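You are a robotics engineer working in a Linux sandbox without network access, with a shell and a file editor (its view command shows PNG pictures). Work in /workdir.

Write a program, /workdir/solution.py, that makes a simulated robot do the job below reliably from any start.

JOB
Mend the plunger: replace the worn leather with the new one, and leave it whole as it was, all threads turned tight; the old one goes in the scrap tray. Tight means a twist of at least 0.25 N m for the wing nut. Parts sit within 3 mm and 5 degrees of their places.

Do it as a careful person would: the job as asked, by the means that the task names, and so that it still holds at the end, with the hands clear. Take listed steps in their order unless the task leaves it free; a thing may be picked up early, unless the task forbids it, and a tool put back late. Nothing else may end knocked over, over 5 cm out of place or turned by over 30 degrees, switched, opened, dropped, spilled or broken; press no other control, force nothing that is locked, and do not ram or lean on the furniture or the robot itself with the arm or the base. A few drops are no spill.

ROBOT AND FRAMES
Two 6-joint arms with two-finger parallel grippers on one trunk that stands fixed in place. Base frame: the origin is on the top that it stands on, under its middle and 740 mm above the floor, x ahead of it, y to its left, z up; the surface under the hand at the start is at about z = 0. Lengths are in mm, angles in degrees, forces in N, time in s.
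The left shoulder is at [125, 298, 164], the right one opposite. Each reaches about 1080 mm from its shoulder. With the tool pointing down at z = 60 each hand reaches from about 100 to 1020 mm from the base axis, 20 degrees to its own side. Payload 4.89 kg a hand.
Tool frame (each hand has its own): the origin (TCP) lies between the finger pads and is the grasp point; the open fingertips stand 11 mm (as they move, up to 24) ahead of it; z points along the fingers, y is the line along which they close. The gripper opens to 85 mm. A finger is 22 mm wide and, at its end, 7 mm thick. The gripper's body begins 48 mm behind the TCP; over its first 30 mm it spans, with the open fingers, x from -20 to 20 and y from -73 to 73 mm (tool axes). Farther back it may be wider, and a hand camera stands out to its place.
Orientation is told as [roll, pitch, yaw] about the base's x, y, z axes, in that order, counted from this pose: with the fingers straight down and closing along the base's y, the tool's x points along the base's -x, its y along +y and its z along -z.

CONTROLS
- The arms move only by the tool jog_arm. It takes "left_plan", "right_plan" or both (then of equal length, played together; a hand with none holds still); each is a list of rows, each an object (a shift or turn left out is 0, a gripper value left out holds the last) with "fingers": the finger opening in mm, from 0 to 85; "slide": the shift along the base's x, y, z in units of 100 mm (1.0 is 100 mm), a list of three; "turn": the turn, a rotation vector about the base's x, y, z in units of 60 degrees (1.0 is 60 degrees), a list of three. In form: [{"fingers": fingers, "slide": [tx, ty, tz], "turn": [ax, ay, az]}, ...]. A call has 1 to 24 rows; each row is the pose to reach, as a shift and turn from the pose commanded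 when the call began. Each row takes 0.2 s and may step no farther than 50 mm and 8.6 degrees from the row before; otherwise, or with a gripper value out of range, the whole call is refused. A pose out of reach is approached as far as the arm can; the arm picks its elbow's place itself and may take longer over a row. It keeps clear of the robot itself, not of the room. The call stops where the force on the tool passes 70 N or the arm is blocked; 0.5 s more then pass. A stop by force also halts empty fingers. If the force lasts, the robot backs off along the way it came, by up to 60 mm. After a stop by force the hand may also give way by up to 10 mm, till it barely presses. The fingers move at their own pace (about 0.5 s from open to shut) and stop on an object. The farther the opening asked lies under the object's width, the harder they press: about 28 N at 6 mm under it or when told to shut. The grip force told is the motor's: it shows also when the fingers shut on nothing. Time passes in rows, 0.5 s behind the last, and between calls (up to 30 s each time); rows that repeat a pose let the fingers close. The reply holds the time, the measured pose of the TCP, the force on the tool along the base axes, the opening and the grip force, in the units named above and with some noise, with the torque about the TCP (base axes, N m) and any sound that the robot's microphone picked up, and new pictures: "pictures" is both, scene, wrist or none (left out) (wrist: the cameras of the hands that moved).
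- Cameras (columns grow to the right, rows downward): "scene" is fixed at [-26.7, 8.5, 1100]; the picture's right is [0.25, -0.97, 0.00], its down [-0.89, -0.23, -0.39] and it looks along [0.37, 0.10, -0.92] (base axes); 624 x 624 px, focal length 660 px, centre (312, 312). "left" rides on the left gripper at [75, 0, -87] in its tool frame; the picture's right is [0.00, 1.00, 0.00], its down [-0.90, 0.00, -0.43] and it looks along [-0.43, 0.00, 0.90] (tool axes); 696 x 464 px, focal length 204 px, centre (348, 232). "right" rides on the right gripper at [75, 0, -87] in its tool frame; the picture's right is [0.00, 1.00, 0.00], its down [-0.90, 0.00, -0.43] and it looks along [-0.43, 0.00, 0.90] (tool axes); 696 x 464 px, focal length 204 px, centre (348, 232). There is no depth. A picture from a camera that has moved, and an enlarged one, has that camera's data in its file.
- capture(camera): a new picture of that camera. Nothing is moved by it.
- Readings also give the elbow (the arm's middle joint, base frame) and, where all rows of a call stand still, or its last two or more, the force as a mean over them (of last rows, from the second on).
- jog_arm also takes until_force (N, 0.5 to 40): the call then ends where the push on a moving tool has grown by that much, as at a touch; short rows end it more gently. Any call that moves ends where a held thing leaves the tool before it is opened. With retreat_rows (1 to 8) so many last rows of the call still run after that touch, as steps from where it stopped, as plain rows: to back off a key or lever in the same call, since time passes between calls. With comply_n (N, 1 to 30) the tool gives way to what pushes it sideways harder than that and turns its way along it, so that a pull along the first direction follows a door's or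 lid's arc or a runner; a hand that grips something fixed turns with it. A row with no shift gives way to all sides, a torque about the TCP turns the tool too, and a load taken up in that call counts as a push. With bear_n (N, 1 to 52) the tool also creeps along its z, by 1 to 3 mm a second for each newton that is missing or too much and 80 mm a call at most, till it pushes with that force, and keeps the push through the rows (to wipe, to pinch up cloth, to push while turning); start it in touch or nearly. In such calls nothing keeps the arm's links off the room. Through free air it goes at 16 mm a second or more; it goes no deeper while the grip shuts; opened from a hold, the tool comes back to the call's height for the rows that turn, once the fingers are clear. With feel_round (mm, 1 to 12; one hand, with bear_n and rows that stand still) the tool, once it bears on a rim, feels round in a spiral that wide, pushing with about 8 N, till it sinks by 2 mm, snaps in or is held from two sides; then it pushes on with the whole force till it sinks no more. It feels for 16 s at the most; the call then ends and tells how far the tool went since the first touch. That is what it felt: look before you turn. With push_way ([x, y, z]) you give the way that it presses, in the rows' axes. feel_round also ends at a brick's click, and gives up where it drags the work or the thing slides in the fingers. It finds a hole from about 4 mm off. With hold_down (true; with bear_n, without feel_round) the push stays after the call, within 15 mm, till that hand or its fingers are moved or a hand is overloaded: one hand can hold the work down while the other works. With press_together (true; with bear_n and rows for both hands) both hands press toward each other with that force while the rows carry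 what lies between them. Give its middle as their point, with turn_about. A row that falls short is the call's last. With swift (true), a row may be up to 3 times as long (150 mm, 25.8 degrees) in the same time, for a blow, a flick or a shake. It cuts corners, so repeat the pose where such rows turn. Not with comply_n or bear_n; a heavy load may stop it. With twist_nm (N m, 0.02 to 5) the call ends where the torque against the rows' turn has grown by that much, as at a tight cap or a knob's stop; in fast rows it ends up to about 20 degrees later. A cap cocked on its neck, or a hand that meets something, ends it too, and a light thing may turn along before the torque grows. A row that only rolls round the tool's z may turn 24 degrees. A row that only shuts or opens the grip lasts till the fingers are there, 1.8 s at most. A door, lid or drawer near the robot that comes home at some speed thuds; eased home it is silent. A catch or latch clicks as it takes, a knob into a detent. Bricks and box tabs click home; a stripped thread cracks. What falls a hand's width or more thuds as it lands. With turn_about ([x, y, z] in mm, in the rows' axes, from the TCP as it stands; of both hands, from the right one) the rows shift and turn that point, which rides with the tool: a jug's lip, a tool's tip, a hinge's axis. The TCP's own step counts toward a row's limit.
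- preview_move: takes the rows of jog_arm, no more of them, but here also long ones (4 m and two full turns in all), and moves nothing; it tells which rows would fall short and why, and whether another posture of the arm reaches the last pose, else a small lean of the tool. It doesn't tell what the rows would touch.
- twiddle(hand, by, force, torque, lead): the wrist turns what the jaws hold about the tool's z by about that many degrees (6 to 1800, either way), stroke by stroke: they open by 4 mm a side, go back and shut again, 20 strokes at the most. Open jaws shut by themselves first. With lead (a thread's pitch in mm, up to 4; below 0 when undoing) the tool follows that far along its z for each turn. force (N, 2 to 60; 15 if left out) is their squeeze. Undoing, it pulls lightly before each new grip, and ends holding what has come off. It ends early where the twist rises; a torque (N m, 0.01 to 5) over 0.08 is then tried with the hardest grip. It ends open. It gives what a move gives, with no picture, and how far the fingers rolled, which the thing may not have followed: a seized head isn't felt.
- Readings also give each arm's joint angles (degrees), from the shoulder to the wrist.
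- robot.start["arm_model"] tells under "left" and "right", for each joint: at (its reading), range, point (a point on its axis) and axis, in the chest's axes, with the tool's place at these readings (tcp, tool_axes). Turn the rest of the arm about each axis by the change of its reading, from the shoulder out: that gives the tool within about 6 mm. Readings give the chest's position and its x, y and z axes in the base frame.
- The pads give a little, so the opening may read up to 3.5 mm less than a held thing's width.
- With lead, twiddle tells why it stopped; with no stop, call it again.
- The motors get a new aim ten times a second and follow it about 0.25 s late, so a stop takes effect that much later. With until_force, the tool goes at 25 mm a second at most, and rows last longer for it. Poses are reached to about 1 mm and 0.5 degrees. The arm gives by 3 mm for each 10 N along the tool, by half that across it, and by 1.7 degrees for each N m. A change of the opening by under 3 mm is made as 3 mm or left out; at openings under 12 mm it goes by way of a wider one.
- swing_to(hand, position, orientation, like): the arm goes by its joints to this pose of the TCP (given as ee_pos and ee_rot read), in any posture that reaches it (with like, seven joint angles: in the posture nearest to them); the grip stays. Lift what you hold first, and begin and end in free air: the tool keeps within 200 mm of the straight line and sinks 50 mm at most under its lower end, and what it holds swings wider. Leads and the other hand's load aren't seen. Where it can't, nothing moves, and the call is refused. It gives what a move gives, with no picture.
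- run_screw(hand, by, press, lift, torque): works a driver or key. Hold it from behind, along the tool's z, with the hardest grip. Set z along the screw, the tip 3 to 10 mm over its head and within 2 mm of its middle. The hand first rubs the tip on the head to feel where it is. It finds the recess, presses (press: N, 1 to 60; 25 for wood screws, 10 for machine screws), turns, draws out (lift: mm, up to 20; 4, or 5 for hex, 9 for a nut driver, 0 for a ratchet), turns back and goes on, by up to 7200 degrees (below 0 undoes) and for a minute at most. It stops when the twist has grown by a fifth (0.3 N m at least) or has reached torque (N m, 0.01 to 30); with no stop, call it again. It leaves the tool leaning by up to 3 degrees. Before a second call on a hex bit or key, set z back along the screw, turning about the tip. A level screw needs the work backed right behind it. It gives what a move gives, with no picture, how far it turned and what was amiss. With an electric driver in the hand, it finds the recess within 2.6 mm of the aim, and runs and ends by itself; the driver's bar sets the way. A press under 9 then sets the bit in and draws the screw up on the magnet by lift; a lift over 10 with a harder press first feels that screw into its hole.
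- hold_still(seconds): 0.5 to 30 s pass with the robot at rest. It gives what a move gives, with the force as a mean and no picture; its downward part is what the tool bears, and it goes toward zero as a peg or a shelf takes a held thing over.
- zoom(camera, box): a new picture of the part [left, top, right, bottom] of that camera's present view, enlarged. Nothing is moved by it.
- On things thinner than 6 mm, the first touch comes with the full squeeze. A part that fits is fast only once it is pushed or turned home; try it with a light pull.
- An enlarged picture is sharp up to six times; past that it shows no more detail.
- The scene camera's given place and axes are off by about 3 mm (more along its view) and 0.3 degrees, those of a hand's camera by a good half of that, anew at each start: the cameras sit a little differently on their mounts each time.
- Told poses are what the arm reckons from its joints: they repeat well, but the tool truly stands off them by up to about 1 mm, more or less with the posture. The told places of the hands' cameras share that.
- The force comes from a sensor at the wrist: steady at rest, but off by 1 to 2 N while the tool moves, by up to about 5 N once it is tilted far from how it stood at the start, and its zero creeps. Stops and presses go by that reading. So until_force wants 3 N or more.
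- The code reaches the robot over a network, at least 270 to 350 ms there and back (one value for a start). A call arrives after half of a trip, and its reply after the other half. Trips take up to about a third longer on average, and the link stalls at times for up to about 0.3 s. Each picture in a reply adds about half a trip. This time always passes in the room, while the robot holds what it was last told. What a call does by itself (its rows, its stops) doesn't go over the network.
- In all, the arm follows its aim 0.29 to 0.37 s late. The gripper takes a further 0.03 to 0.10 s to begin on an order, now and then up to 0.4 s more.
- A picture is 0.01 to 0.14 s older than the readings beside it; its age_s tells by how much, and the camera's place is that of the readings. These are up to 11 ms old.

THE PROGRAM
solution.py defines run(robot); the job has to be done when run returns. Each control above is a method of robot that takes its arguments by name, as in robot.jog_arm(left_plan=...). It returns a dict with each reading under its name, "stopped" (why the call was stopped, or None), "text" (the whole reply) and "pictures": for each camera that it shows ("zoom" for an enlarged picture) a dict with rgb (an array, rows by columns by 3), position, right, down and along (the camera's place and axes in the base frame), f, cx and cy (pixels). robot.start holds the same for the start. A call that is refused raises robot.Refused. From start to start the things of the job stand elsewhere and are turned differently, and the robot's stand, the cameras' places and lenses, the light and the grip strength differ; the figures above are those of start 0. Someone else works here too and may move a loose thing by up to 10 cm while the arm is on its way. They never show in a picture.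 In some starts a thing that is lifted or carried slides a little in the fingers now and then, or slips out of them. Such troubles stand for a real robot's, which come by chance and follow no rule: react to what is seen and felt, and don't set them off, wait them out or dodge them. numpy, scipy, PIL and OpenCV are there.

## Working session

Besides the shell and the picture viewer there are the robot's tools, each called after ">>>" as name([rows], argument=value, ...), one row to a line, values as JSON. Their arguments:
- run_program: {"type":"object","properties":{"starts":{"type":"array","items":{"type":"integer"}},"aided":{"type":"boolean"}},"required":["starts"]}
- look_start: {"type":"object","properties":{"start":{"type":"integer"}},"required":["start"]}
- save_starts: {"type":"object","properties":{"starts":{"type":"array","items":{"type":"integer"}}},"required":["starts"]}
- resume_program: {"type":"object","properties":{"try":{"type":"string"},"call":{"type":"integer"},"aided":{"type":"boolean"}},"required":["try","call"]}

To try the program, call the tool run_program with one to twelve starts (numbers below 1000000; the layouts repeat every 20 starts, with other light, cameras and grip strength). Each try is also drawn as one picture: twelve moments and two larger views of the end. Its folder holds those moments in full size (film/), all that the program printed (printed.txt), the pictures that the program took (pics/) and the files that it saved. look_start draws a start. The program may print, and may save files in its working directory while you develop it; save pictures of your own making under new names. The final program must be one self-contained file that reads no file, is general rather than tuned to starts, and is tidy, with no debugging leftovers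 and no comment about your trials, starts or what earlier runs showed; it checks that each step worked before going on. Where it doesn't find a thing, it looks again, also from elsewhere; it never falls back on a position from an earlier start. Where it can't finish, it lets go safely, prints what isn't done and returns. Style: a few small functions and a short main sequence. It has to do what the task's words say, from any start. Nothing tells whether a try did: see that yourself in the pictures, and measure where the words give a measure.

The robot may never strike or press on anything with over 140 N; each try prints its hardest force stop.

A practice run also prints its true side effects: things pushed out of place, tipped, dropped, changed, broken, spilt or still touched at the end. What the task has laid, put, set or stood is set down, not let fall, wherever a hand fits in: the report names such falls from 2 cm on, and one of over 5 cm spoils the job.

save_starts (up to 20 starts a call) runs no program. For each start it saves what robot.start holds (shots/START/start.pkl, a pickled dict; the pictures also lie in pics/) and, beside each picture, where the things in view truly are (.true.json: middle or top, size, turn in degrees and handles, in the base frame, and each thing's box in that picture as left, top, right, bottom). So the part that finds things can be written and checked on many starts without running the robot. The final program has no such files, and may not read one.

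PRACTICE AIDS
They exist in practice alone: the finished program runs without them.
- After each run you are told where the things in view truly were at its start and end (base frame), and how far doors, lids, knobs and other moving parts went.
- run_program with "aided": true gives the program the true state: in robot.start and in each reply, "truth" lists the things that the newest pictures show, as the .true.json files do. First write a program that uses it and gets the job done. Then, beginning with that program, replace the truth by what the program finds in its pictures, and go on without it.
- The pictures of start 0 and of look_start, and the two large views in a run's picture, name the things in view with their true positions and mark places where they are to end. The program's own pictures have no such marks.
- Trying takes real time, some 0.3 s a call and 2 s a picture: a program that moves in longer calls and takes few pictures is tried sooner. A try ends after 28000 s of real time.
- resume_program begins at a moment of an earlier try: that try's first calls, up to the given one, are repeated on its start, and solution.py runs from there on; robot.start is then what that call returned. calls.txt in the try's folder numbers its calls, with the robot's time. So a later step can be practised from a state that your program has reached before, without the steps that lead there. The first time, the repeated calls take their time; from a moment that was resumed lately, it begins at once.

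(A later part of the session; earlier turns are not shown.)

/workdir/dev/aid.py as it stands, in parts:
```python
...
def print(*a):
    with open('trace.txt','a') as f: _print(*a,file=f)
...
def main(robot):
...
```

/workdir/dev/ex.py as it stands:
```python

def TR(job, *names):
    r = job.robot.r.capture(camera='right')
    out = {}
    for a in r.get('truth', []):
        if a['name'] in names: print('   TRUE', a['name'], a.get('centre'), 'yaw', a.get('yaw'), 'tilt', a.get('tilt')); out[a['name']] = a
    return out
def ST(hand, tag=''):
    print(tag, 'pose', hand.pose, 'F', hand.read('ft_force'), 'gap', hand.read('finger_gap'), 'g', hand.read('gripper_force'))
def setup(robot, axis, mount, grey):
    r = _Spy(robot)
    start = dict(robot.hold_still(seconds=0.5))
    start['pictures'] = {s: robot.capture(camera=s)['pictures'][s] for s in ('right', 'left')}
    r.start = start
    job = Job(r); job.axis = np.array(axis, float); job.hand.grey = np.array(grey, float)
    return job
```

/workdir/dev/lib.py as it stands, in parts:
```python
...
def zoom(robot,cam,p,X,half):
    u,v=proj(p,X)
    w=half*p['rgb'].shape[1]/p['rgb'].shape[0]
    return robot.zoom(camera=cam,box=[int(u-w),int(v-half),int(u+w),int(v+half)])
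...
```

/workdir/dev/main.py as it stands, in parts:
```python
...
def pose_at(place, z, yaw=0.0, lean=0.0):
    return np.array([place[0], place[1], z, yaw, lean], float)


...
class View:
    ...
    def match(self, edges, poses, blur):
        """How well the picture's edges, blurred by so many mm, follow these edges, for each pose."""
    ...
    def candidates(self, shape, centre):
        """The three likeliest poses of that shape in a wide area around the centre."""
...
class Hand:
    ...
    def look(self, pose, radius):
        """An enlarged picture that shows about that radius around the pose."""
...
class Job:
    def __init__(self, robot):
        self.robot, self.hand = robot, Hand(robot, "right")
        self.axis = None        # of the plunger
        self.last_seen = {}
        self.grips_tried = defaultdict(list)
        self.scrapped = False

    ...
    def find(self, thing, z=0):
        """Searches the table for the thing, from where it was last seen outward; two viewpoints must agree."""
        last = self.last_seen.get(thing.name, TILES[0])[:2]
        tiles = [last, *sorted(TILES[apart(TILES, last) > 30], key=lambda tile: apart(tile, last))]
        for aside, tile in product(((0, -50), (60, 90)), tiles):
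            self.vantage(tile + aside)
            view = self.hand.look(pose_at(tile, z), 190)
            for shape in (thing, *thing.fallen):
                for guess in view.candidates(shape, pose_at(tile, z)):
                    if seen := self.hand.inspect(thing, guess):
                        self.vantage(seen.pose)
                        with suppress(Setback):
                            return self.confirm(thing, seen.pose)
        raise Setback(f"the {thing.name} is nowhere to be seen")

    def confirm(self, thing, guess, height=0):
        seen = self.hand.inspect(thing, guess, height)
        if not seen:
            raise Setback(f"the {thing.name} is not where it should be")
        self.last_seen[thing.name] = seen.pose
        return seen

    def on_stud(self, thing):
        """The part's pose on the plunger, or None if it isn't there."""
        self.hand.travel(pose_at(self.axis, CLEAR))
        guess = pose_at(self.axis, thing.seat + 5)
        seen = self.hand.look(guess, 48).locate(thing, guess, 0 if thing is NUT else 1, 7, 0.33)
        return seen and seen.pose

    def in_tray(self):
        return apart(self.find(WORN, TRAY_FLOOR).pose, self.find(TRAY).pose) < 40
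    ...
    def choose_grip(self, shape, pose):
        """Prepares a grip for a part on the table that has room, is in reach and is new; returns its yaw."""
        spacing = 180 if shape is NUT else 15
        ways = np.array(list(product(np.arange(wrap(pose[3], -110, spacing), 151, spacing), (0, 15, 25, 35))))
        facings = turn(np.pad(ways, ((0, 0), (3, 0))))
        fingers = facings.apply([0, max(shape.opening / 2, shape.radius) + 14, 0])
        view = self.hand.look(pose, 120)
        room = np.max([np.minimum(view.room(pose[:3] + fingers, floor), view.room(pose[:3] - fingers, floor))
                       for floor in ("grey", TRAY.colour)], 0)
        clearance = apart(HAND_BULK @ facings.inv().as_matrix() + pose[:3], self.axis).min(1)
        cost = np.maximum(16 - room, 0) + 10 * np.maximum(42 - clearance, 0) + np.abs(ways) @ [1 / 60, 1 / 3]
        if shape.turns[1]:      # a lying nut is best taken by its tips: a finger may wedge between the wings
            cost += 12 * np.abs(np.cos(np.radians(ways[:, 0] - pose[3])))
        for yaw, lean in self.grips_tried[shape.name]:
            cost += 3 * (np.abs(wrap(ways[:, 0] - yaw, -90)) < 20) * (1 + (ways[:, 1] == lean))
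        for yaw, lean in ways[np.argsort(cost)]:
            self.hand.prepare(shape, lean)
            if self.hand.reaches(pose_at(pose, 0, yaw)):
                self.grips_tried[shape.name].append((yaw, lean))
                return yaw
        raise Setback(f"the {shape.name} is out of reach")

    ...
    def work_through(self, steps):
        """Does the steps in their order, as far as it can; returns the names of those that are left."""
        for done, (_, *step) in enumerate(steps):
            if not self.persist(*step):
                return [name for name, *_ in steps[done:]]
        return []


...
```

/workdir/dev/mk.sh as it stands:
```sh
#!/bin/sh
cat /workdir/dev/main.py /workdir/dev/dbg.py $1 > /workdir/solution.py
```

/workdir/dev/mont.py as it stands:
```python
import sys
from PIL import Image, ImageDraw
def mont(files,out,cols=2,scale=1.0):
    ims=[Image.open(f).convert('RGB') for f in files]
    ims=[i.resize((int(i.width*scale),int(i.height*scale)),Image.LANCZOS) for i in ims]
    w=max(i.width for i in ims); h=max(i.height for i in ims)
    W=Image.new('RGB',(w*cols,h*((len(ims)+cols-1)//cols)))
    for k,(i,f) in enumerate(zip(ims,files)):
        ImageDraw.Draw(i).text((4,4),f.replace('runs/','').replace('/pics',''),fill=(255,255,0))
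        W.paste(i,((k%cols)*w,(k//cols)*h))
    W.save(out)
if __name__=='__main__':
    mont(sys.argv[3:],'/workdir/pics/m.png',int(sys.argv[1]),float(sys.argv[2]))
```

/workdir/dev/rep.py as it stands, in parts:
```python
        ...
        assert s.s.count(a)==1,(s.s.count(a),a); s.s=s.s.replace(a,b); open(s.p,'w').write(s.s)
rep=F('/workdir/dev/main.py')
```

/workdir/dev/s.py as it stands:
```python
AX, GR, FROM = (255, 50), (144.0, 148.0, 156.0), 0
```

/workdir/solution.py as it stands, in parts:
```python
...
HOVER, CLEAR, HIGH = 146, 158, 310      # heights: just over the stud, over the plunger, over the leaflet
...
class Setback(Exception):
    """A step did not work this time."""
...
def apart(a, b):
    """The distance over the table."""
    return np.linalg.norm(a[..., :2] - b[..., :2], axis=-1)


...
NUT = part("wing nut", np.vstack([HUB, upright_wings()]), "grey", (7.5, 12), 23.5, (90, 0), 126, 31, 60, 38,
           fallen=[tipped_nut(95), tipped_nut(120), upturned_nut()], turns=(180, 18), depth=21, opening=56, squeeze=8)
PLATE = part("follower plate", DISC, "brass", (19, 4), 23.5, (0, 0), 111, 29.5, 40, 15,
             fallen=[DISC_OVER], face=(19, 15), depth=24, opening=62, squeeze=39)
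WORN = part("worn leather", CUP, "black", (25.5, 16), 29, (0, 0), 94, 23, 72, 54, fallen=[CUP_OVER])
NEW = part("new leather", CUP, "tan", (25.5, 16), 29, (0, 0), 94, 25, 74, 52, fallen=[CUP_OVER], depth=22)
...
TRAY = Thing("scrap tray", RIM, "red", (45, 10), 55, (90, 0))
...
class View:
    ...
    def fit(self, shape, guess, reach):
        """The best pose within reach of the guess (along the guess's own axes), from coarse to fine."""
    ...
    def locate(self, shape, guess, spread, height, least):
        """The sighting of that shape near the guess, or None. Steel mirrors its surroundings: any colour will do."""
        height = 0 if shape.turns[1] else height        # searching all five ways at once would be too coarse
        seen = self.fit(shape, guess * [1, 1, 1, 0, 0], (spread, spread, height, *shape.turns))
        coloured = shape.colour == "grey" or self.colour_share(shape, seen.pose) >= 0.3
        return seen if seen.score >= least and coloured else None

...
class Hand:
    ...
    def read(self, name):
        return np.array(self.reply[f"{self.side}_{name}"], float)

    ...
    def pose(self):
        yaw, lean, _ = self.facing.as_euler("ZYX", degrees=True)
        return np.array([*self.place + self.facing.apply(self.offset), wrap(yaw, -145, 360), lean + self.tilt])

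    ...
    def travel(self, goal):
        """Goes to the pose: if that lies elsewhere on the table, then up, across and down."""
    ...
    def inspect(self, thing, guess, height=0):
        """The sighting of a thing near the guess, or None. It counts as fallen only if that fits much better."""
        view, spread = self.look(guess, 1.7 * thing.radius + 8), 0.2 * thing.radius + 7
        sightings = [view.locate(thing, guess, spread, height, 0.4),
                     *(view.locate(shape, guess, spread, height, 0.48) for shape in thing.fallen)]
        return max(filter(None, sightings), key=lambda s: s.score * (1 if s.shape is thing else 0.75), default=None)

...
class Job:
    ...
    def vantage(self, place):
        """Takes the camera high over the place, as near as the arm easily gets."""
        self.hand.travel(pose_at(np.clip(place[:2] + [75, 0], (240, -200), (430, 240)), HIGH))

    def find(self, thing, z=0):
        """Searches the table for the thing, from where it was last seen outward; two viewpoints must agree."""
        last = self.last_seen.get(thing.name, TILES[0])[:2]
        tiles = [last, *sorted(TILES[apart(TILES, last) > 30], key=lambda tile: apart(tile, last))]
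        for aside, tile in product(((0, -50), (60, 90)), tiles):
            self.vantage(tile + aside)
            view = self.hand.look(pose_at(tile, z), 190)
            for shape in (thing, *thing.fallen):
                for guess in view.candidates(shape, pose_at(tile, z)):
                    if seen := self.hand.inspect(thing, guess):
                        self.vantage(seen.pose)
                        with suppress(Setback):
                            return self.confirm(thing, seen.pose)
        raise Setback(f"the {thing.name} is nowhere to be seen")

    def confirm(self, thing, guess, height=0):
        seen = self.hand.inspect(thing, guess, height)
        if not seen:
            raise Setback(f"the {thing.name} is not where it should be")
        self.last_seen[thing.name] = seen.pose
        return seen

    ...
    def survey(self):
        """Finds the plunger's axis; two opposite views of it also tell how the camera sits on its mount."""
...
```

```bash
cd /workdir; python3 - <<'E'
import sys
sys.path.insert(0,'dev'); from rep import *
rep("np.maximum(16 - room, 0) + 10 * np.maximum(42 - clearance, 0)", "np.maximum(16 - room, 0) + 2 * np.maximum(42 - clearance, 0)")
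rep("view.locate(shape, guess, spread, height, 0.48)", "view.locate(shape, guess, spread, height, 0.45)")
rep('''        """Searches the table for the thing, from where it was last seen outward; two viewpoints must agree."""''',
    '''        """Searches the table for the thing, from where it was last seen outward."""''')
rep('''                    if seen := self.hand.inspect(thing, guess):
                        self.vantage(seen.pose)
                        with suppress(Setback):
                            return self.confirm(thing, seen.pose)
        raise Setback(f"the {thing.name} is nowhere to be seen")
''','''                    if seen := self.cross_check(thing, guess):
                        self.last_seen[thing.name] = seen.pose
                        return seen
        raise Setback(f"the {thing.name} is nowhere to be seen")

    def cross_check(self, thing, guess):
        """A sighting on which two viewpoints agree, or None. A picture on the leaflet seems to shift between them."""
        hand, viewpoint = self.hand, self.hand.pose
        first = hand.inspect(thing, guess)
        if not first:
            return None
        self.vantage(first.pose)
        if apart(hand.pose, viewpoint) < 40:
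            hand.travel(viewpoint - [0, np.copysign(90, viewpoint[1]), 0, 0, 0])
        second = hand.inspect(thing, first.pose)
        return second if second and apart(first.pose, second.pose) < 7 else None
''')
E
cat > dev/e12.py <<'E'
_cc = Job.cross_check
def _ccw(s, thing, guess):
    ins, got = s.hand.inspect, []
    def rec(*a):
        r = ins(*a); got.append((r, s.hand.pose)); return r
    s.hand.inspect = rec
    r = _cc(s, thing, guess)
    del s.hand.inspect
    if len(got) == 2:
        (a, pa), (b, pb) = got
        print('  XC', thing.name, a.pose[:2], f'{a.score:.2f}', 'base %.0f' % apart(pa, pb), b and ('shift %.1f s=%.2f' % (apart(a.pose, b.pose), b.score)), 'ACCEPT' if r else '')
    return r
Job.cross_check = _ccw
def run(robot):
    job = setup(robot, (0, 0), None, (1, 1, 1)); job.hand.grey = None
    job.survey()
    for thing in (NEW, TRAY, PLATE, WORN, NUT):
        try: print(thing.name, 'FOUND', job.find(thing).pose)
        except Setback as s: print(s)
E
sh dev/mk.sh "dev/ex.py dev/s.py dev/e12.py"; head -6 runs/058_start2113/calls.txt; python3 -c "import ast;ast.parse(open('solution.py').read())"
```

```text
1 3.8 s jog_arm
2 6.4 s jog_arm
3 9.8 s jog_arm
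4 11.2 s jog_arm
5 12.7 s jog_arm
6 14.1 s jog_arm
```

>>> resume_program(try="058_start2113", call=3)

```text
start 2113: the program ran to its end; ended at 378 s after 289 calls; force stops 0; side effects: none; picture: runs/061_start2113/film.png
truly, at the start (base frame, mm): new leather middle [144.0, -223.0, 9.0], turned 84.0 degrees; follower plate middle [155.0, 0.0, 119.0], turned -90.0 degrees; wing nut middle [155.0, 0.0, 138.0], turned -90.0 degrees; worn leather middle [155.0, 0.0, 103.0], turned -90.0 degrees; scrap top [135.0, 240.0, 4.0], turned -90.0 degrees; leaflet middle [419.0, 124.0, 133.0], turned -71.0 degrees; grease tin middle [590.0, -480.0, 25.0], turned -90.0 degrees
truly, at the end (base frame, mm): new leather middle [144.0, -223.0, 9.0], turned 84.0 degrees; follower plate middle [155.0, 0.0, 119.0], turned -90.0 degrees; wing nut middle [155.0, 0.0, 138.0], turned -90.0 degrees; worn leather middle [155.0, 0.0, 103.0], turned -90.0 degrees; scrap top [135.0, 240.0, 4.0], turned -90.0 degrees; leaflet middle [419.0, 124.0, 133.0], turned -71.0 degrees
  XC plunger [151.   -0.5] 0.62 base 82 shift 1.4 s=0.65 ACCEPT
  XC new leather [ 143.3 -225.2] 1.07 base 163 shift 1.1 s=1.06 ACCEPT
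new leather FOUND [ 142.4 -224.5    0.     0.     0. ]
  XC scrap tray [134.7 237.9] 0.72 base 295 shift 1.2 s=0.85 ACCEPT
scrap tray FOUND [133.7 238.6   0.    0.4   0. ]
  XC follower plate [149.8 -42.1] 0.47 base 132 None 
the follower plate is nowhere to be seen
  XC worn leather [121.3  19.4] 0.48 base 95 None 
the worn leather is nowhere to be seen
  XC wing nut [119.5  20.7] 0.42 base 96 None 
  XC wing nut [346.7  32.3] 0.47 base 83 shift 13.1 s=0.56 
  XC wing nut [366.5 -22.2] 0.57 base 55 shift 1.8 s=0.49 ACCEPT
wing nut FOUND [365.4 -20.9   0.   18.9  -0. ]
```

>>> resume_program(try="058_start2800", call=3)

```text
start 2800: the program ran to its end; ended at 467 s after 304 calls; force stops 0; side effects: none; picture: runs/062_start2800/film.png
truly, at the start (base frame, mm): new leather middle [378.0, -57.0, 9.0], turned -79.0 degrees; follower plate middle [255.0, 50.0, 119.0], turned -90.0 degrees; wing nut middle [255.0, 50.0, 138.0], turned -90.0 degrees; worn leather middle [255.0, 50.0, 103.0], turned -90.0 degrees; scrap top [235.0, 290.0, 4.0], turned -90.0 degrees; leaflet middle [591.0, -67.0, 133.0], turned -85.0 degrees; scrap tray middle [235.0, 290.0, 14.0], turned -90.0 degrees
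truly, at the end (base frame, mm): new leather middle [378.0, -57.0, 9.0], turned -79.0 degrees; follower plate middle [255.0, 50.0, 119.0], turned -90.0 degrees; wing nut middle [255.0, 50.0, 138.0], turned -90.0 degrees; worn leather middle [255.0, 50.0, 103.0], turned -90.0 degrees; scrap top [235.0, 290.0, 4.0], turned -90.0 degrees; leaflet middle [591.0, -67.0, 133.0], turned -85.0 degrees
  XC plunger [253.   50.5] 0.86 base 103 shift 0.2 s=0.79 ACCEPT
  XC new leather [377.2 -56. ] 1.10 base 125 shift 0.5 s=1.08 ACCEPT
new leather FOUND [377.6 -55.8   0.    0.    0. ]
  XC scrap tray [234.3 291.3] 0.83 base 90 shift 3.2 s=0.89 ACCEPT
scrap tray FOUND [234.3 288.1   0.    0.    0. ]
the follower plate is nowhere to be seen
the worn leather is nowhere to be seen
  XC wing nut [267.1  95.9] 0.46 base 151 None 
  XC wing nut [ 640.6 -160.8] 0.44 base 90 None 
  XC wing nut [ 571.5 -218.1] 0.46 base 90 shift 5.8 s=0.48 ACCEPT
wing nut FOUND [ 571.4 -212.3    0.    39.    20.7]
```

```bash
cd /workdir; cp dev/main_v6.py solution.py
```

```text
(no output)
```

```bash
cd /workdir; ls runs/061_start2113/pics/*.png | tail -3; python3 dev/mont.py 3 0.6 $(ls runs/061_start2113/pics/*.png | tail -3) $(ls runs/062_start2800/pics/*.png | tail -3)
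```

```text
runs/061_start2113/pics/327_zoom.png
runs/061_start2113/pics/328_zoom.png
runs/061_start2113/pics/330_zoom.png
```

View /workdir/pics/m.png

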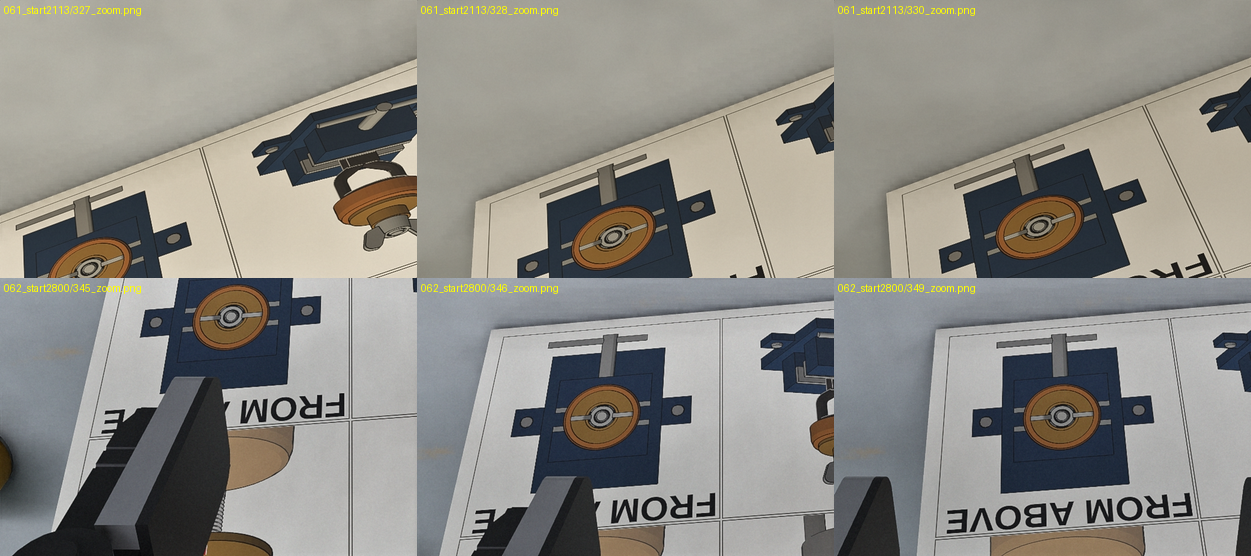

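```bash
cd /workdir; cat dev/t10.py | head -30; cat > dev/t20.py <<'E'
import glob, json, numpy as np, cv2
from PIL import Image
tiles=[]
for r in sorted(glob.glob('runs/05[158]_*')):
    fs=sorted(glob.glob(r+'/pics/*zoom.png'))
    im=np.array(Image.open(fs[0]).convert('RGB')).astype(float)
    grey=np.median(im.reshape(-1,3),0)
    hsv=cv2.cvtColor(cv2.GaussianBlur((im/grey).astype(np.float32),(0,0),1.5),cv2.COLOR_RGB2HSV)
    v=hsv[...,2]; m=(v>1.2)&(hsv[...,1]<0.3)
    o=im.copy(); o[m]=o[m]*0.4+np.array([255,0,255])*0.6
    o=cv2.resize(o.astype(np.uint8),(232,155),interpolation=cv2.INTER_AREA)
    cv2.putText(o,r[-4:]+' %d'%grey.mean(),(2,12),0,0.4,(255,255,0))
    tiles.append(o)
while len(tiles)%6: tiles.append(tiles[0]*0)
Image.fromarray(np.vstack([np.hstack(tiles[i:i+6]) for i in range(0,len(tiles),6)])).save('pics/m.png')
E
python3 dev/t20.py
```

```text
import sys,json,glob,re,numpy as np
sys.path.insert(0,'/workdir/dev')
from main import *
from PIL import Image
np.set_printoptions(precision=1,suppress=True)
def pics(run): return sorted(glob.glob(f'/workdir/runs/{run}/pics/*zoom*.png'),key=lambda f:int(f.split('/')[-1].split('_')[0]))
def view(f,grey):
    j=json.load(open(f[:-3]+'json')); j['rgb']=np.array(Image.open(f).convert('RGB'))
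    return View(j,np.array(j['position']),np.array(grey,float))
if __name__=='__main__':
    fs=pics('041_start73'); print(open(fs[0][:-3]+'json').read()[:400])
```

View /workdir/pics/m.png

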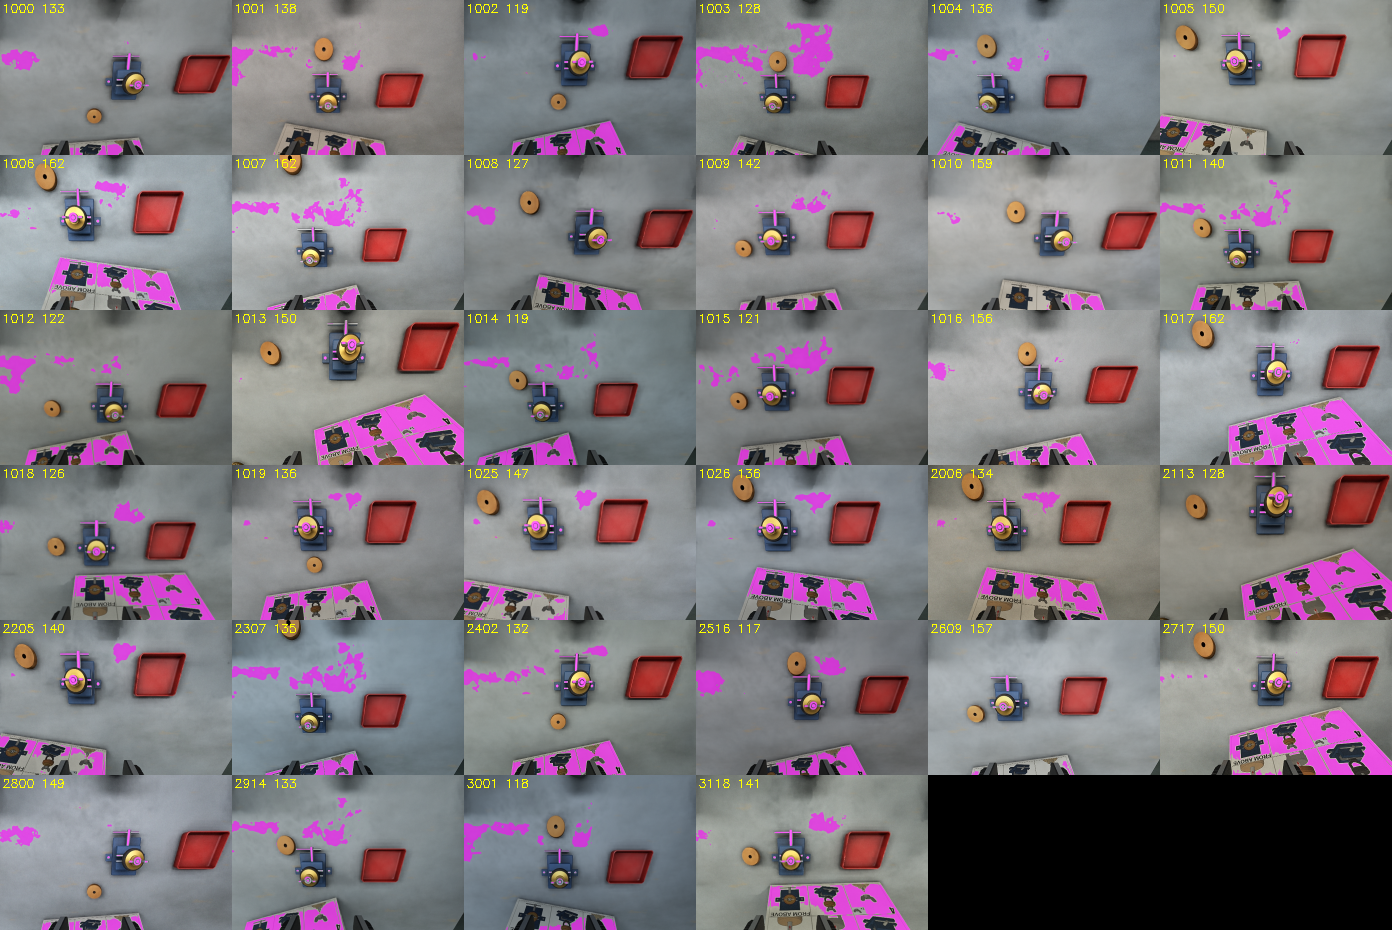

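```bash
cd /workdir; cat > dev/t21.py <<'E'
import glob,re,numpy as np,collections
T=collections.defaultdict(list)
for f in sorted(glob.glob('runs/0[3-6]*/trace.txt')):
    z=None; best={}
    for l in open(f):
        m=re.search(r' p=\[([-\d.]+),([-\d.]+),([-\d.]+)\]',l)
        if m: z=float(m[3])
        m=re.match(r'(\d+) pic(\d+) SEE wing nut (\(fallen\) )?\[\s*([-\d.]+)\s+([-\d.]+)\s+([-\d.]+).*s=([\d.]+) c=([\d.]+) true \[(-?\d+), (-?\d+), (-?\d+)\] \S+ tilt (\d+)',l)
        if m and z and z>300 and float(m[6])<20:
            x,y,s=float(m[4]),float(m[5]),float(m[7]); tx,ty,tz,tilt=map(int,m.group(9,10,11,12))
            true=np.hypot(x-tx,y-ty)<12 and tz<40
            fallen=bool(m[3])
            if true and fallen!=(tilt>30): continue
            k=(m[2],true,fallen)
            if s>best.get(k,(0,))[0]: best[k]=(s,f[5:-10],x,y,tilt)
    for (p,true,fallen),v in best.items(): T[true,fallen].append(v)
for k,v in sorted(T.items()):
    s=np.array([a[0] for a in v]); print('true' if k[0] else 'false','fallen' if k[1] else 'upright',len(s),np.percentile(s,[0,2,5,10,25,50,75,90,95,98,100]).round(2))
    v.sort(reverse=not k[0]); print('   ',[(a[0],a[1][:3],a[2],a[3]) for a in v[:12]])
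E
python3 dev/t21.py
```

```text
(no output)
```

```bash
cd /workdir; ls runs/0*/trace.txt | wc -l; grep -h "SEE wing nut" runs/060_start2800/trace.txt | head -2;  grep -h " p=" runs/060_start2800/trace.txt | head -2; grep -l "true \[" runs/*/trace.txt | wc -l
```

```text
89
10 pic2 SEE wing nut [255.   50.  122.8  23.7   0. ] s=0.12 c=0.17 true [288.0, -83.0, 12.0] 11.0 tilt 0
14 pic4 SEE wing nut [285.6 -83.4   0.  -78.4   0. ] s=0.72 c=1.00 true [288.0, -83.0, 12.0] 11.0 tilt 0
1 t=1523.9 n=9  p=[253.8,49.8,339.4] r=[0.2,1.0,-28.4] F=[0.5,0.5,0.3] Tz=-0.02 gap=85.2 g=0.0 stops so far: 1, the hardest at 70 N
2 t=1525.2 n=2  p=[256.0,49.9,340.7] r=[0.2,1.0,-28.5] F=[0.3,1.0,0.5] Tz=-0.02 gap=85.2 g=0.1 stops so far: 1, the hardest at 70 N
67
```

```bash
cd /workdir; sed -i 's/true \\\[(-?\\d+), (-?\\d+), (-?\\d+)\\\] \\S+ tilt (\\d+)/true \\[([-\\d.]+), ([-\\d.]+), ([-\\d.]+)\\] \\S+ tilt ([\\d.]+)/; s/map(int,/map(float,/' dev/t21.py; python3 dev/t21.py
```

```text
false upright 512 [0.03 0.08 0.1  0.15 0.18 0.23 0.28 0.34 0.37 0.38 0.47]
    [(0.47, '060', 639.1, -170.7), (0.44, '060', 639.8, -161.8), (0.44, '060', 639.0, -175.1), (0.43, '033', 263.9, -103.1), (0.4, '059', 253.6, 100.0), (0.39, '059', 254.0, 100.3), (0.39, '059', 253.9, 100.2), (0.39, '059', 253.5, 100.5), (0.39, '059', 253.5, 99.8), (0.39, '059', 253.4, 100.5), (0.38, '059', 254.0, 100.3), (0.38, '059', 254.0, 99.9)]
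false fallen 552 [0.05 0.16 0.21 0.24 0.29 0.33 0.39 0.43 0.48 0.66 0.74]
    [(0.74, '060', 916.7, -177.8), (0.72, '060', 911.3, -177.2), (0.71, '060', 915.8, -190.8), (0.7, '060', 916.6, -190.6), (0.7, '060', 914.9, -194.0), (0.68, '060', 927.6, -203.5), (0.68, '060', 916.3, -179.7), (0.68, '060', 915.5, -193.9), (0.67, '060', 915.8, -179.6), (0.66, '060', 915.8, -179.9), (0.66, '060', 914.9, -178.3), (0.66, '060', 910.9, -174.6)]
true upright 98 [0.66 0.67 0.69 0.71 0.75 0.78 0.83 0.88 0.9  0.91 0.92]
    [(0.66, '040', 354.4, -517.9), (0.67, '040', 223.6, 64.6), (0.67, '040', 354.4, -517.9), (0.68, '040', 219.1, 59.9), (0.68, '040', 219.1, 60.0), (0.69, '040', 225.2, 117.0), (0.69, '040', 225.1, 17.6), (0.69, '040', 219.2, 60.0), (0.69, '041', 261.1, -96.5), (0.7, '040', 219.3, 60.1), (0.72, '035', 278.3, 14.9), (0.72, '040', 380.1, -513.0)]
true fallen 173 [0.29 0.33 0.35 0.39 0.52 0.58 0.71 0.73 0.74 0.76 0.78]
    [(0.29, '040', 361.7, -71.9), (0.31, '040', 351.1, -497.6), (0.32, '040', 356.6, -491.0), (0.33, '040', 356.6, -491.5), (0.33, '059', 261.4, -14.2), (0.33, '059', 266.0, -14.3), (0.34, '059', 261.8, -14.9), (0.35, '040', 355.5, -496.5), (0.35, '040', 355.5, -496.3), (0.35, '059', 266.5, -14.5), (0.36, '040', 355.2, -498.3), (0.36, '059', 266.6, -14.7)]
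```

```bash
cd /workdir; python3 - <<'E'
import sys,re
sys.path.insert(0,'dev'); from rep import *
s=open('dev/main.py').read()
a=s.index("            self.vantage(tile + aside)\n"); b=s.index("    def confirm(self")
s=s[:a]+'''            self.vantage(tile + aside)
            viewpoint, centre = self.hand.pose, pose_at(tile, z)
            view = self.hand.look(centre, 190)
            guesses = [guess for shape in (thing, *thing.fallen) for guess in view.candidates(shape, centre)]
            sightings = [self.hand.inspect(thing, guess) for guess in guesses]
            for first in sorted(filter(None, sightings), key=self.doubt):
                if seen := self.cross_check(thing, first, viewpoint):
                    self.places_tried.append(seen.pose)
                    return seen
        raise Setback(f"the {thing.name} is nowhere to be seen")

    def doubt(self, seen):
        """Grows with a poor fit, and with each time that the place has been tried."""
        return sum(apart(seen.pose, place) < 10 for place in self.places_tried) / 20 - seen.score

    def cross_check(self, thing, first, viewpoint):
        """The same sighting from a second viewpoint, or None. A drawing on the leaflet seems to shift between them."""
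        hand = self.hand
        self.vantage(first.pose)
        if apart(hand.pose, viewpoint) < 40:
            hand.travel(viewpoint - [0, np.copysign(90, viewpoint[1]), 0, 0, 0])
        second = hand.inspect(thing, first.pose)
        return second if second and apart(first.pose, second.pose) < 2 + apart(hand.pose, viewpoint) / 25 else None

'''+s[b:]
open('dev/main.py','w').write(s)
rep("        self.last_seen = {}\n        self.grips_tried = defaultdict(list)\n","        self.last_seen = {}\n        self.places_tried, self.grips_tried = [], defaultdict(list)\n")
E
cat > dev/xc.py <<'E'
_cc = Job.cross_check
def _ccw(s, thing, a, vp):
    ins, got = s.hand.inspect, []
    def rec(*k):
        r = ins(*k); got.append(r); return r
    s.hand.inspect = rec
    r = _cc(s, thing, a, vp)
    del s.hand.inspect
    b = got[0]
    print('  XC', thing.name, a.pose[:2], f'{a.score:.2f}', 'base %.0f' % apart(vp, s.hand.pose), b and ('shift %.1f s=%.2f' % (apart(a.pose, b.pose), b.score)), 'ACCEPT' if r else '')
    return r
Job.cross_check = _ccw
E
grep -n "last_seen" dev/main.py; head -3 runs/059_start2800/trace.txt | cut -c1-100; grep -c "" runs/059_start2800/calls.txt; tail -1 runs/059_start2800/trace.txt | cut -c1-60;  tail -3 runs/059_start2800/solution.py; grep -n "^AX" runs/059_start2800/solution.py
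```

```text
389:        self.last_seen = {}
401:        last = self.last_seen.get(thing.name, TILES[0])[:2]
409:                        self.last_seen[thing.name] = seen.pose
429:        self.last_seen[thing.name] = seen.pose
527:        regrip = wrap(self.last_seen[thing.name][3] - 90 - hand.pose[3], -180, 360) if thing is NUT else 70
614:        self.last_seen[thing.name] = pose
STEP run_down axis [255.  50.] mount [-76.6   0.5  87.5] grey [144. 148. 156.]
1 t=499.3 n=2  p=[255.7,50.1,188.3] r=[0.1,0.1,0.2] F=[0.4,0.4,-0.3] Tz=-0.01 gap=40.4 g=0.1
2 pic1 SEE wing nut [255.   50.  123.2  27.    0. ] s=0.12 c=0.25 true [271.0, -14.0, 9.0] 86.0 tilt
697
438 t=1392.3 n=13 {'until_force': 12} p=[258.7,-19.4,182.5] 
              ("put on the new leather", job.put_on, NEW), ("put on the follower plate", job.put_on, PLATE), ("screw on the wing nut", job.run_down),
              ("turn the wing nut tight", job.tighten), ("check the work", job.check_work)]
    print(job.work_through(repair[FROM:]), np.round(job.grips_tried[NUT.name]).tolist())
838:AX, GR, FROM = (255, 50), (144.0, 148.0, 156.0), 5
```

```bash
cd /workdir; cat dev/rep.py; python3 - <<'E'
s=open('dev/main.py').read()
a=s.index("            self.vantage(tile + aside)\n"); b=s.index("    def confirm(self")
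s=s[:a]+'''            self.vantage(tile + aside)
            viewpoint, centre = self.hand.pose, pose_at(tile, z)
            view = self.hand.look(centre, 190)
            guesses = [guess for shape in (thing, *thing.fallen) for guess in view.candidates(shape, centre)]
            sightings = [self.hand.inspect(thing, guess) for guess in guesses]
            for first in sorted(filter(None, sightings), key=self.doubt):
                if seen := self.cross_check(thing, first, viewpoint):
                    self.places_tried.append(seen.pose)
                    return seen
        raise Setback(f"the {thing.name} is nowhere to be seen")

    def doubt(self, seen):
        """Grows with a poor fit, and with each time that the place has been tried."""
        return sum(apart(seen.pose, place) < 10 for place in self.places_tried) / 20 - seen.score

    def cross_check(self, thing, first, viewpoint):
        """The same sighting from a second viewpoint, or None. A drawing on the leaflet seems to shift between them."""
        hand = self.hand
        self.vantage(first.pose)
        if apart(hand.pose, viewpoint) < 40:
            hand.travel(viewpoint - [0, np.copysign(90, viewpoint[1]), 0, 0, 0])
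        second = hand.inspect(thing, first.pose)
        return second if second and apart(first.pose, second.pose) < 2 + apart(hand.pose, viewpoint) / 25 else None

'''+s[b:]
open('dev/main.py','w').write(s)
E
sed -n 384,442p dev/main.py; grep -n "mount \[" runs/05[6-9]*/trace.txt | head -3;  grep -n "mount" runs/059_start2800/solution.py | tail -3
```

```text
class F:
    def __init__(s,p): s.p=p; s.s=open(p).read()
    def __call__(s,a,b):
        assert s.s.count(a)==1,(s.s.count(a),a); s.s=s.s.replace(a,b); open(s.p,'w').write(s.s)
rep=F('/workdir/dev/main.py')

class Job:
    def __init__(self, robot):
        self.robot, self.hand = robot, Hand(robot, "right")
        self.axis = None        # of the plunger
        self.last_seen = {}
        self.places_tried, self.grips_tried = [], defaultdict(list)
        self.scrapped = False

    # Finding

    def vantage(self, place):
        """Takes the camera high over the place, as near as the arm easily gets."""
        self.hand.travel(pose_at(np.clip(place[:2] + [75, 0], (240, -200), (430, 240)), HIGH))

    def find(self, thing, z=0):
        """Searches the table for the thing, from where it was last seen outward."""
        last = self.last_seen.get(thing.name, TILES[0])[:2]
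        tiles = [last, *sorted(TILES[apart(TILES, last) > 30], key=lambda tile: apart(tile, last))]
        for aside, tile in product(((0, -50), (60, 90)), tiles):
            self.vantage(tile + aside)
            viewpoint, centre = self.hand.pose, pose_at(tile, z)
            view = self.hand.look(centre, 190)
            guesses = [guess for shape in (thing, *thing.fallen) for guess in view.candidates(shape, centre)]
            sightings = [self.hand.inspect(thing, guess) for guess in guesses]
            for first in sorted(filter(None, sightings), key=self.doubt):
                if seen := self.cross_check(thing, first, viewpoint):
                    self.places_tried.append(seen.pose)
                    return seen
        raise Setback(f"the {thing.name} is nowhere to be seen")

    def doubt(self, seen):
        """Grows with a poor fit, and with each time that the place has been tried."""
        return sum(apart(seen.pose, place) < 10 for place in self.places_tried) / 20 - seen.score

    def cross_check(self, thing, first, viewpoint):
        """The same sighting from a second viewpoint, or None. A drawing on the leaflet seems to shift between them."""
        hand = self.hand
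        self.vantage(first.pose)
        if apart(hand.pose, viewpoint) < 40:
            hand.travel(viewpoint - [0, np.copysign(90, viewpoint[1]), 0, 0, 0])
        second = hand.inspect(thing, first.pose)
        return second if second and apart(first.pose, second.pose) < 2 + apart(hand.pose, viewpoint) / 25 else None

    def confirm(self, thing, guess, height=0):
        seen = self.hand.inspect(thing, guess, height)
        if not seen:
            raise Setback(f"the {thing.name} is not where it should be")
        self.last_seen[thing.name] = seen.pose
        return seen

    def on_stud(self, thing):
        """The part's pose on the plunger, or None if it isn't there."""
        self.hand.travel(pose_at(self.axis, CLEAR))
        guess = pose_at(self.axis, thing.seat + 5)
        seen = self.hand.look(guess, 48).locate(thing, guess, 0 if thing is NUT else 1, 7, 0.33)
        return seen and seen.pose

    def in_tray(self):
runs/056_start1026/trace.txt:1:STEP pick_up wing nut axis [ 205. -100.] mount [-75.1   1.5  87.1] grey [131. 136. 142.]
runs/057_start66/trace.txt:1:STEP pick_up wing nut axis [205.5 -99.8] mount [-75.4   1.6  87.4] grey [129. 129. 127.]
runs/059_start2800/trace.txt:1:STEP run_down axis [255.  50.] mount [-76.6   0.5  87.5] grey [144. 148. 156.]
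649:        hand.mount += [*self.axis - seen[1][:2], PLUNGER.seat - middle[2]]
817:    _w('STEP', step.__name__, *[t.name for t in things], 'axis', s.axis, 'mount', s.hand.mount, 'grey', s.hand.grey)
831:def setup(robot, axis, mount, grey):
```

```bash
cd /workdir; cat > dev/e13.py <<'E'
def run(robot):
    job = setup(robot, AX, None, GR); job.scrapped = True; hand = job.hand
    guess, seen = pose_at(AX, 111), []
    for yaw in (180, 0):
        hand.travel(pose_at(guess, CLEAR, yaw))
        seen.append(hand.look(guess, 48).fit(PLATE, guess, (5, 5, 5, 0, 0)).pose)
    middle = np.mean(seen, axis=0); job.axis = middle[:2]
    hand.mount += [*job.axis - seen[1][:2], 111 - middle[2]]
    print('axis', job.axis, 'mount', hand.mount)
    job.last_seen.update({NUT.name: np.array([257., -80]), PLATE.name: np.array([292., 175]), WORN.name: np.array([235., 290]), TRAY.name: np.array([235., 290])})
    repair = [("take off the wing nut", job.lay_aside, NUT), ("take off the follower plate", job.lay_aside, PLATE), ("scrap", job.scrap),
              ("put on the new leather", job.put_on, NEW), ("put on the follower plate", job.put_on, PLATE), ("screw on the wing nut", job.run_down),
              ("turn the wing nut tight", job.tighten), ("check the work", job.check_work)]
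    left = job.work_through(repair[5:])
    print('left', left, np.round(job.grips_tried[NUT.name]).tolist())
    if left: print('left', job.work_through(repair))
E
sh dev/mk.sh "dev/ex.py dev/s.py dev/xc.py dev/e13.py"; python3 -c "import ast;ast.parse(open('solution.py').read())"
```

```text
(no output)
```

>>> resume_program(try="058_start2800", call=259, aided=true)

```text
start 2800: the program ran to its end; ended at 5251 s after 2454 calls; force stops 0; side effects: none; picture: runs/063_start2800/film.png
truly, at the start (base frame, mm): new leather middle [378.0, -57.0, 9.0], turned -79.0 degrees; follower plate middle [255.0, 50.0, 119.0], turned -90.0 degrees; wing nut middle [255.0, 50.0, 138.0], turned -90.0 degrees; worn leather middle [255.0, 50.0, 103.0], turned -90.0 degrees; scrap top [235.0, 290.0, 4.0], turned -90.0 degrees; leaflet middle [591.0, -67.0, 133.0], turned -85.0 degrees; scrap tray middle [235.0, 290.0, 14.0], turned -90.0 degrees
truly, at the end (base frame, mm): 
  XC wing nut [ 640.5 -161. ] 0.45 base 90 None 
Setback: the wing nut is nowhere to be seen.
  XC wing nut [257.1 -13. ] 0.48 base 49 None 
  XC wing nut [257.1 -13. ] 0.47 base 49 None 
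  XC wing nut [257. -13.] 0.46 base 49 None 
  XC wing nut [257.  -12.9] 0.45 base 49 shift 0.2 s=0.45 ACCEPT
Setback: something is in the way of the hand.
  XC wing nut [257.1 -13. ] 0.48 base 49 None 
  XC wing nut [257. -13.] 0.46 base 49 None 
  XC wing nut [257.1 -12.8] 0.46 base 49 None 
  XC wing nut [198.3  73.8] 0.45 base 128 None 
  XC wing nut [256.7 -13.4] 0.49 base 45 shift 0.6 s=0.46 ACCEPT
Setback: the wing nut is not where it should be.
  XC wing nut [257.2 -13.3] 0.47 base 49 None 
  XC wing nut [257.1 -13. ] 0.46 base 49 None 
  XC wing nut [257.3 -13. ] 0.50 base 46 shift 0.9 s=0.46 ACCEPT
Setback: the wing nut is not where it should be.
  XC wing nut [256.9 -12.6] 0.47 base 49 None 
  XC wing nut [256.9 -12.8] 0.46 base 49 shift 0.4 s=0.46 ACCEPT
Setback: the wing nut is not where it should be.
  XC wing nut [257.3 -13. ] 0.48 base 49 shift 0.6 s=0.46 ACCEPT
Setback: the wing nut is not where it should be.
left ['screw on the wing nut', 'turn the wing nut tight', 'check the work'] [[-94.0, 35.0], [85.0, 0.0], [-94.0, 35.0], [-66.0, 35.0], [-93.0, 35.0], [-6.0, 35.0], [86.0, 0.0], [-4.0, 35.0], [-93.0, 35.0], [-64.0, 35.0], [-66.0, 35.0], [87.0, 0.0]]
  XC wing nut [257.  -13.1] 0.47 base 49 shift 0.8 s=0.47 ACCEPT
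  XC follower plate [405.6  84.9] 1.02 base 75 shift 0.2 s=1.06 ACCEPT
  XC worn leather [233.3 292. ] 0.91 base 90 shift 0.3 s=1.05 ACCEPT
  XC scrap tray [234.1 290.9] 0.85 base 90 shift 2.8 s=0.90 ACCEPT
Setback: the new leather is nowhere to be seen.
Setback: the new leather is nowhere to be seen.
Setback: the new leather is nowhere to be seen.
Setback: the new leather is nowhere to be seen.
Setback: the new leather is nowhere to be seen.
Setback: the new leather is nowhere to be seen.
Setback: the new leather is nowhere to be seen.
Setback: the new leather is nowhere to be seen.
Setback: the new leather is nowhere to be seen.
Setback: the new leather is nowhere to be seen.
Setback: the new leather is nowhere to be seen.
Setback: the new leather is nowhere to be seen.
Setback: the new leather is nowhere to be seen.
Setback: the new leather is nowhere to be seen.
Setback: the new leather is nowhere to be seen.
left ['put on the new leather', 'put on the follower plate', 'screw on the wing nut', 'turn the wing nut tight', 'check the work']
```

```bash
cd /workdir; cp dev/main_v6.py solution.py
```

```text
(no output)
```

```bash
cd /workdir; cmp dev/main_v6.py solution.py && echo v6 in place; grep -n "STEP\|SETBACK" runs/063_start2800/trace.txt | cut -c1-110 | sed -n 1,40p; head -3 runs/063_start2800/printed.txt
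```

```text
v6 in place
7:STEP run_down axis [254.7  50.7] mount [-75.2   1.   86.2] grey [144. 148. 156.]
86:SETBACK something is in the way of the hand
99:SETBACK the wing nut is not where it should be
236:SETBACK the wing nut is not where it should be
373:SETBACK the wing nut is not where it should be
447:SETBACK the wing nut is not where it should be
580:SETBACK the wing nut is not where it should be
1638:SETBACK the wing nut is nowhere to be seen
2701:SETBACK the wing nut is nowhere to be seen
2772:SETBACK something is in the way of the hand
2846:SETBACK the wing nut is not where it should be
3902:SETBACK the wing nut is nowhere to be seen
3985:SETBACK something is in the way of the hand
3988:SETBACK something is in the way of the hand
4133:SETBACK the wing nut is not where it should be
4269:SETBACK the wing nut is not where it should be
4347:SETBACK the wing nut is not where it should be
4421:SETBACK the wing nut is not where it should be
4425:STEP lay_aside wing nut axis [254.7  50.7] mount [-75.2   1.   86.2] grey [144. 148. 156.]
4487:STEP lay_aside follower plate axis [254.7  50.7] mount [-75.2   1.   86.2] grey [144. 148. 156.]
4504:STEP scrap axis [254.7  50.7] mount [-75.2   1.   86.2] grey [144. 148. 156.]
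4528:STEP put_on new leather axis [254.7  50.7] mount [-75.2   1.   86.2] grey [144. 148. 156.]
4578:SETBACK the new leather is nowhere to be seen
4639:SETBACK the new leather is nowhere to be seen
4697:SETBACK the new leather is nowhere to be seen
4760:SETBACK the new leather is nowhere to be seen
4811:SETBACK the new leather is nowhere to be seen
4859:SETBACK the new leather is nowhere to be seen
4915:SETBACK the new leather is nowhere to be seen
4966:SETBACK the new leather is nowhere to be seen
5023:SETBACK the new leather is nowhere to be seen
5079:SETBACK the new leather is nowhere to be seen
5132:SETBACK the new leather is nowhere to be seen
5186:SETBACK the new leather is nowhere to be seen
5240:SETBACK the new leather is nowhere to be seen
5296:SETBACK the new leather is nowhere to be seen
5345:SETBACK the new leather is nowhere to be seen
axis [254.7  50.7] mount [-75.2   1.   86.2]
  XC wing nut [267.1  -9.4] 0.73 base 121 shift 0.4 s=0.73 ACCEPT
Setback: something is in the way of the hand.
```

View /workdir/runs/063_start2800/film.png

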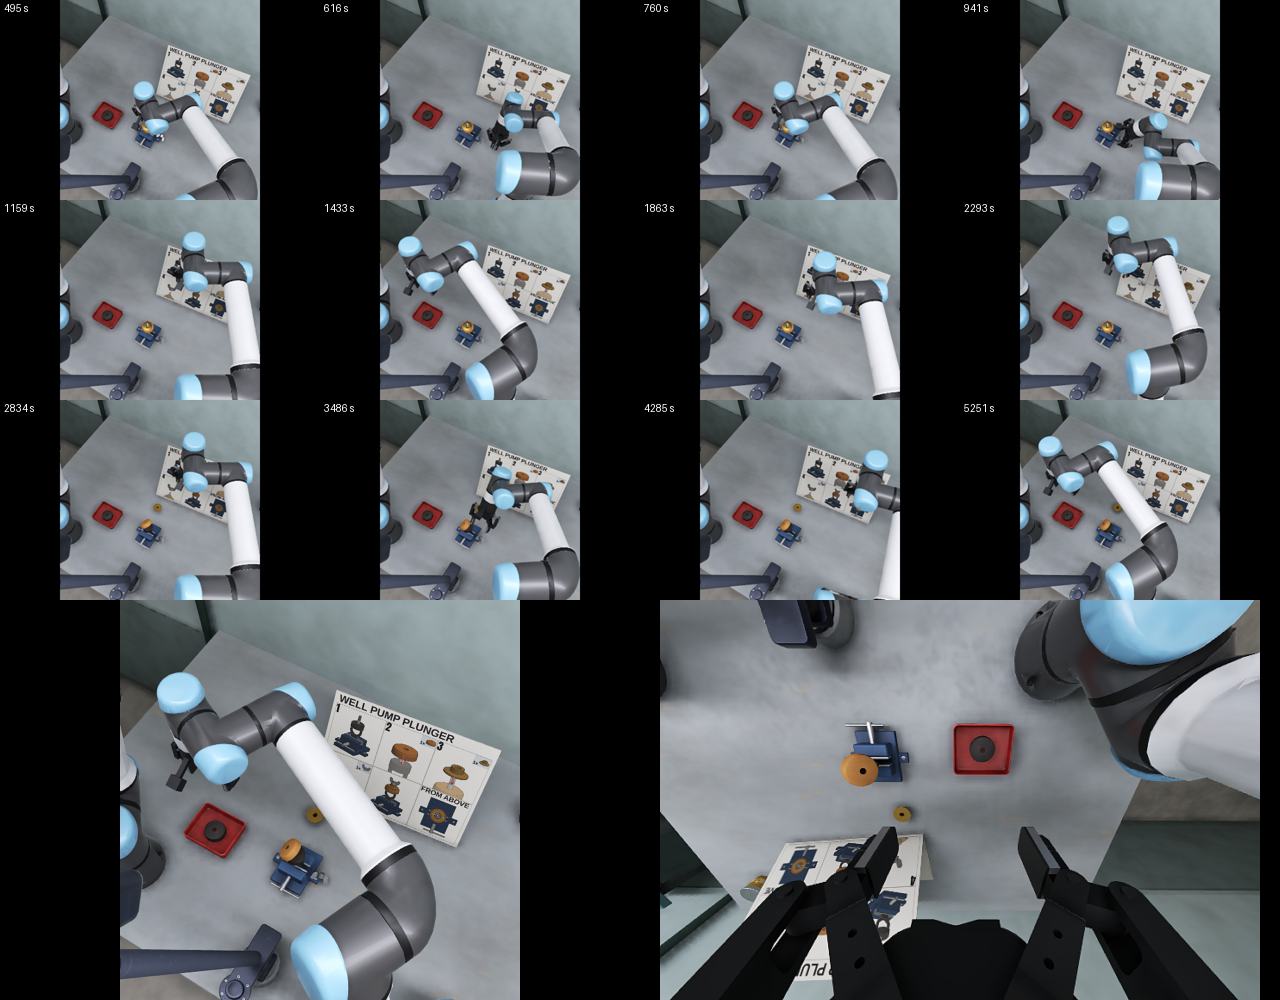

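```bash
cd /workdir; sort runs/058_start2800/printed.txt | uniq -c | cut -c1-220; tail -1 runs/058_start2800/printed.txt; sed -n '/def recover/,$p' dev/main.py
```

```text
      2 Setback: a part slipped out of the fingers.
      5 Setback: something is in the way of the fingers at the wing nut.
      2 Setback: something is in the way of the hand.
     15 Setback: the follower plate is not in its place.
      1 Stopped, as the follower plate is not in its place. Not done: check the work.
Stopped, as the follower plate is not in its place. Not done: check the work.
    def recover(self):
        """Ends with an empty hand, well over the table; what it still carries is set down first."""
        hand = self.hand
        for side in BESIDE:
            with suppress(Setback, self.robot.Refused):
                if hand.holds():
                    self.set_down(hand.load, self.free_spot([self.axis + side]))
        with suppress(Setback, self.robot.Refused):
            if hand.holds():
                hand.move(above(hand.pose, -8 - hand.pose[2]), 4, until_force=3)
            hand.let_go(min(hand.read("finger_gap") + 14, 85))
            hand.feel_to(max(CLEAR, hand.pose[2]))

    def persist(self, step, *things):
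        """Tries a step again and again; True once it has worked."""
        for _ in range(TRIES):
            try:
                step(*things)
                return True
            except (Setback, self.robot.Refused) as setback:
                print(f"Setback: {setback}.")
                self.recover()
        return False

    def work_through(self, steps):
        """Does the steps in their order, as far as it can; returns the names of those that are left."""
        for done, (_, *step) in enumerate(steps):
            if not self.persist(*step):
                return [name for name, *_ in steps[done:]]
        return []


def run(robot):
    job = Job(robot)
    setup = [("clear the left arm away", job.clear_left_arm),
             ("find the plunger", job.survey)]
    repair = [("take off the wing nut", job.lay_aside, NUT),
              ("take off the follower plate", job.lay_aside, PLATE),
              ("put the worn leather in the scrap tray", job.scrap),
              ("put on the new leather", job.put_on, NEW),
              ("put on the follower plate", job.put_on, PLATE),
              ("screw on the wing nut", job.run_down),
              ("turn the wing nut tight", job.tighten),
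              ("check the work", job.check_work)]
    left = job.work_through(setup + repair)
    if 0 < len(left) <= len(repair):        # a mishap may have undone an earlier step
        left = job.work_through(repair)
    print(f"Not done: {'; '.join(left)}." if left else "The plunger is mended.")
```

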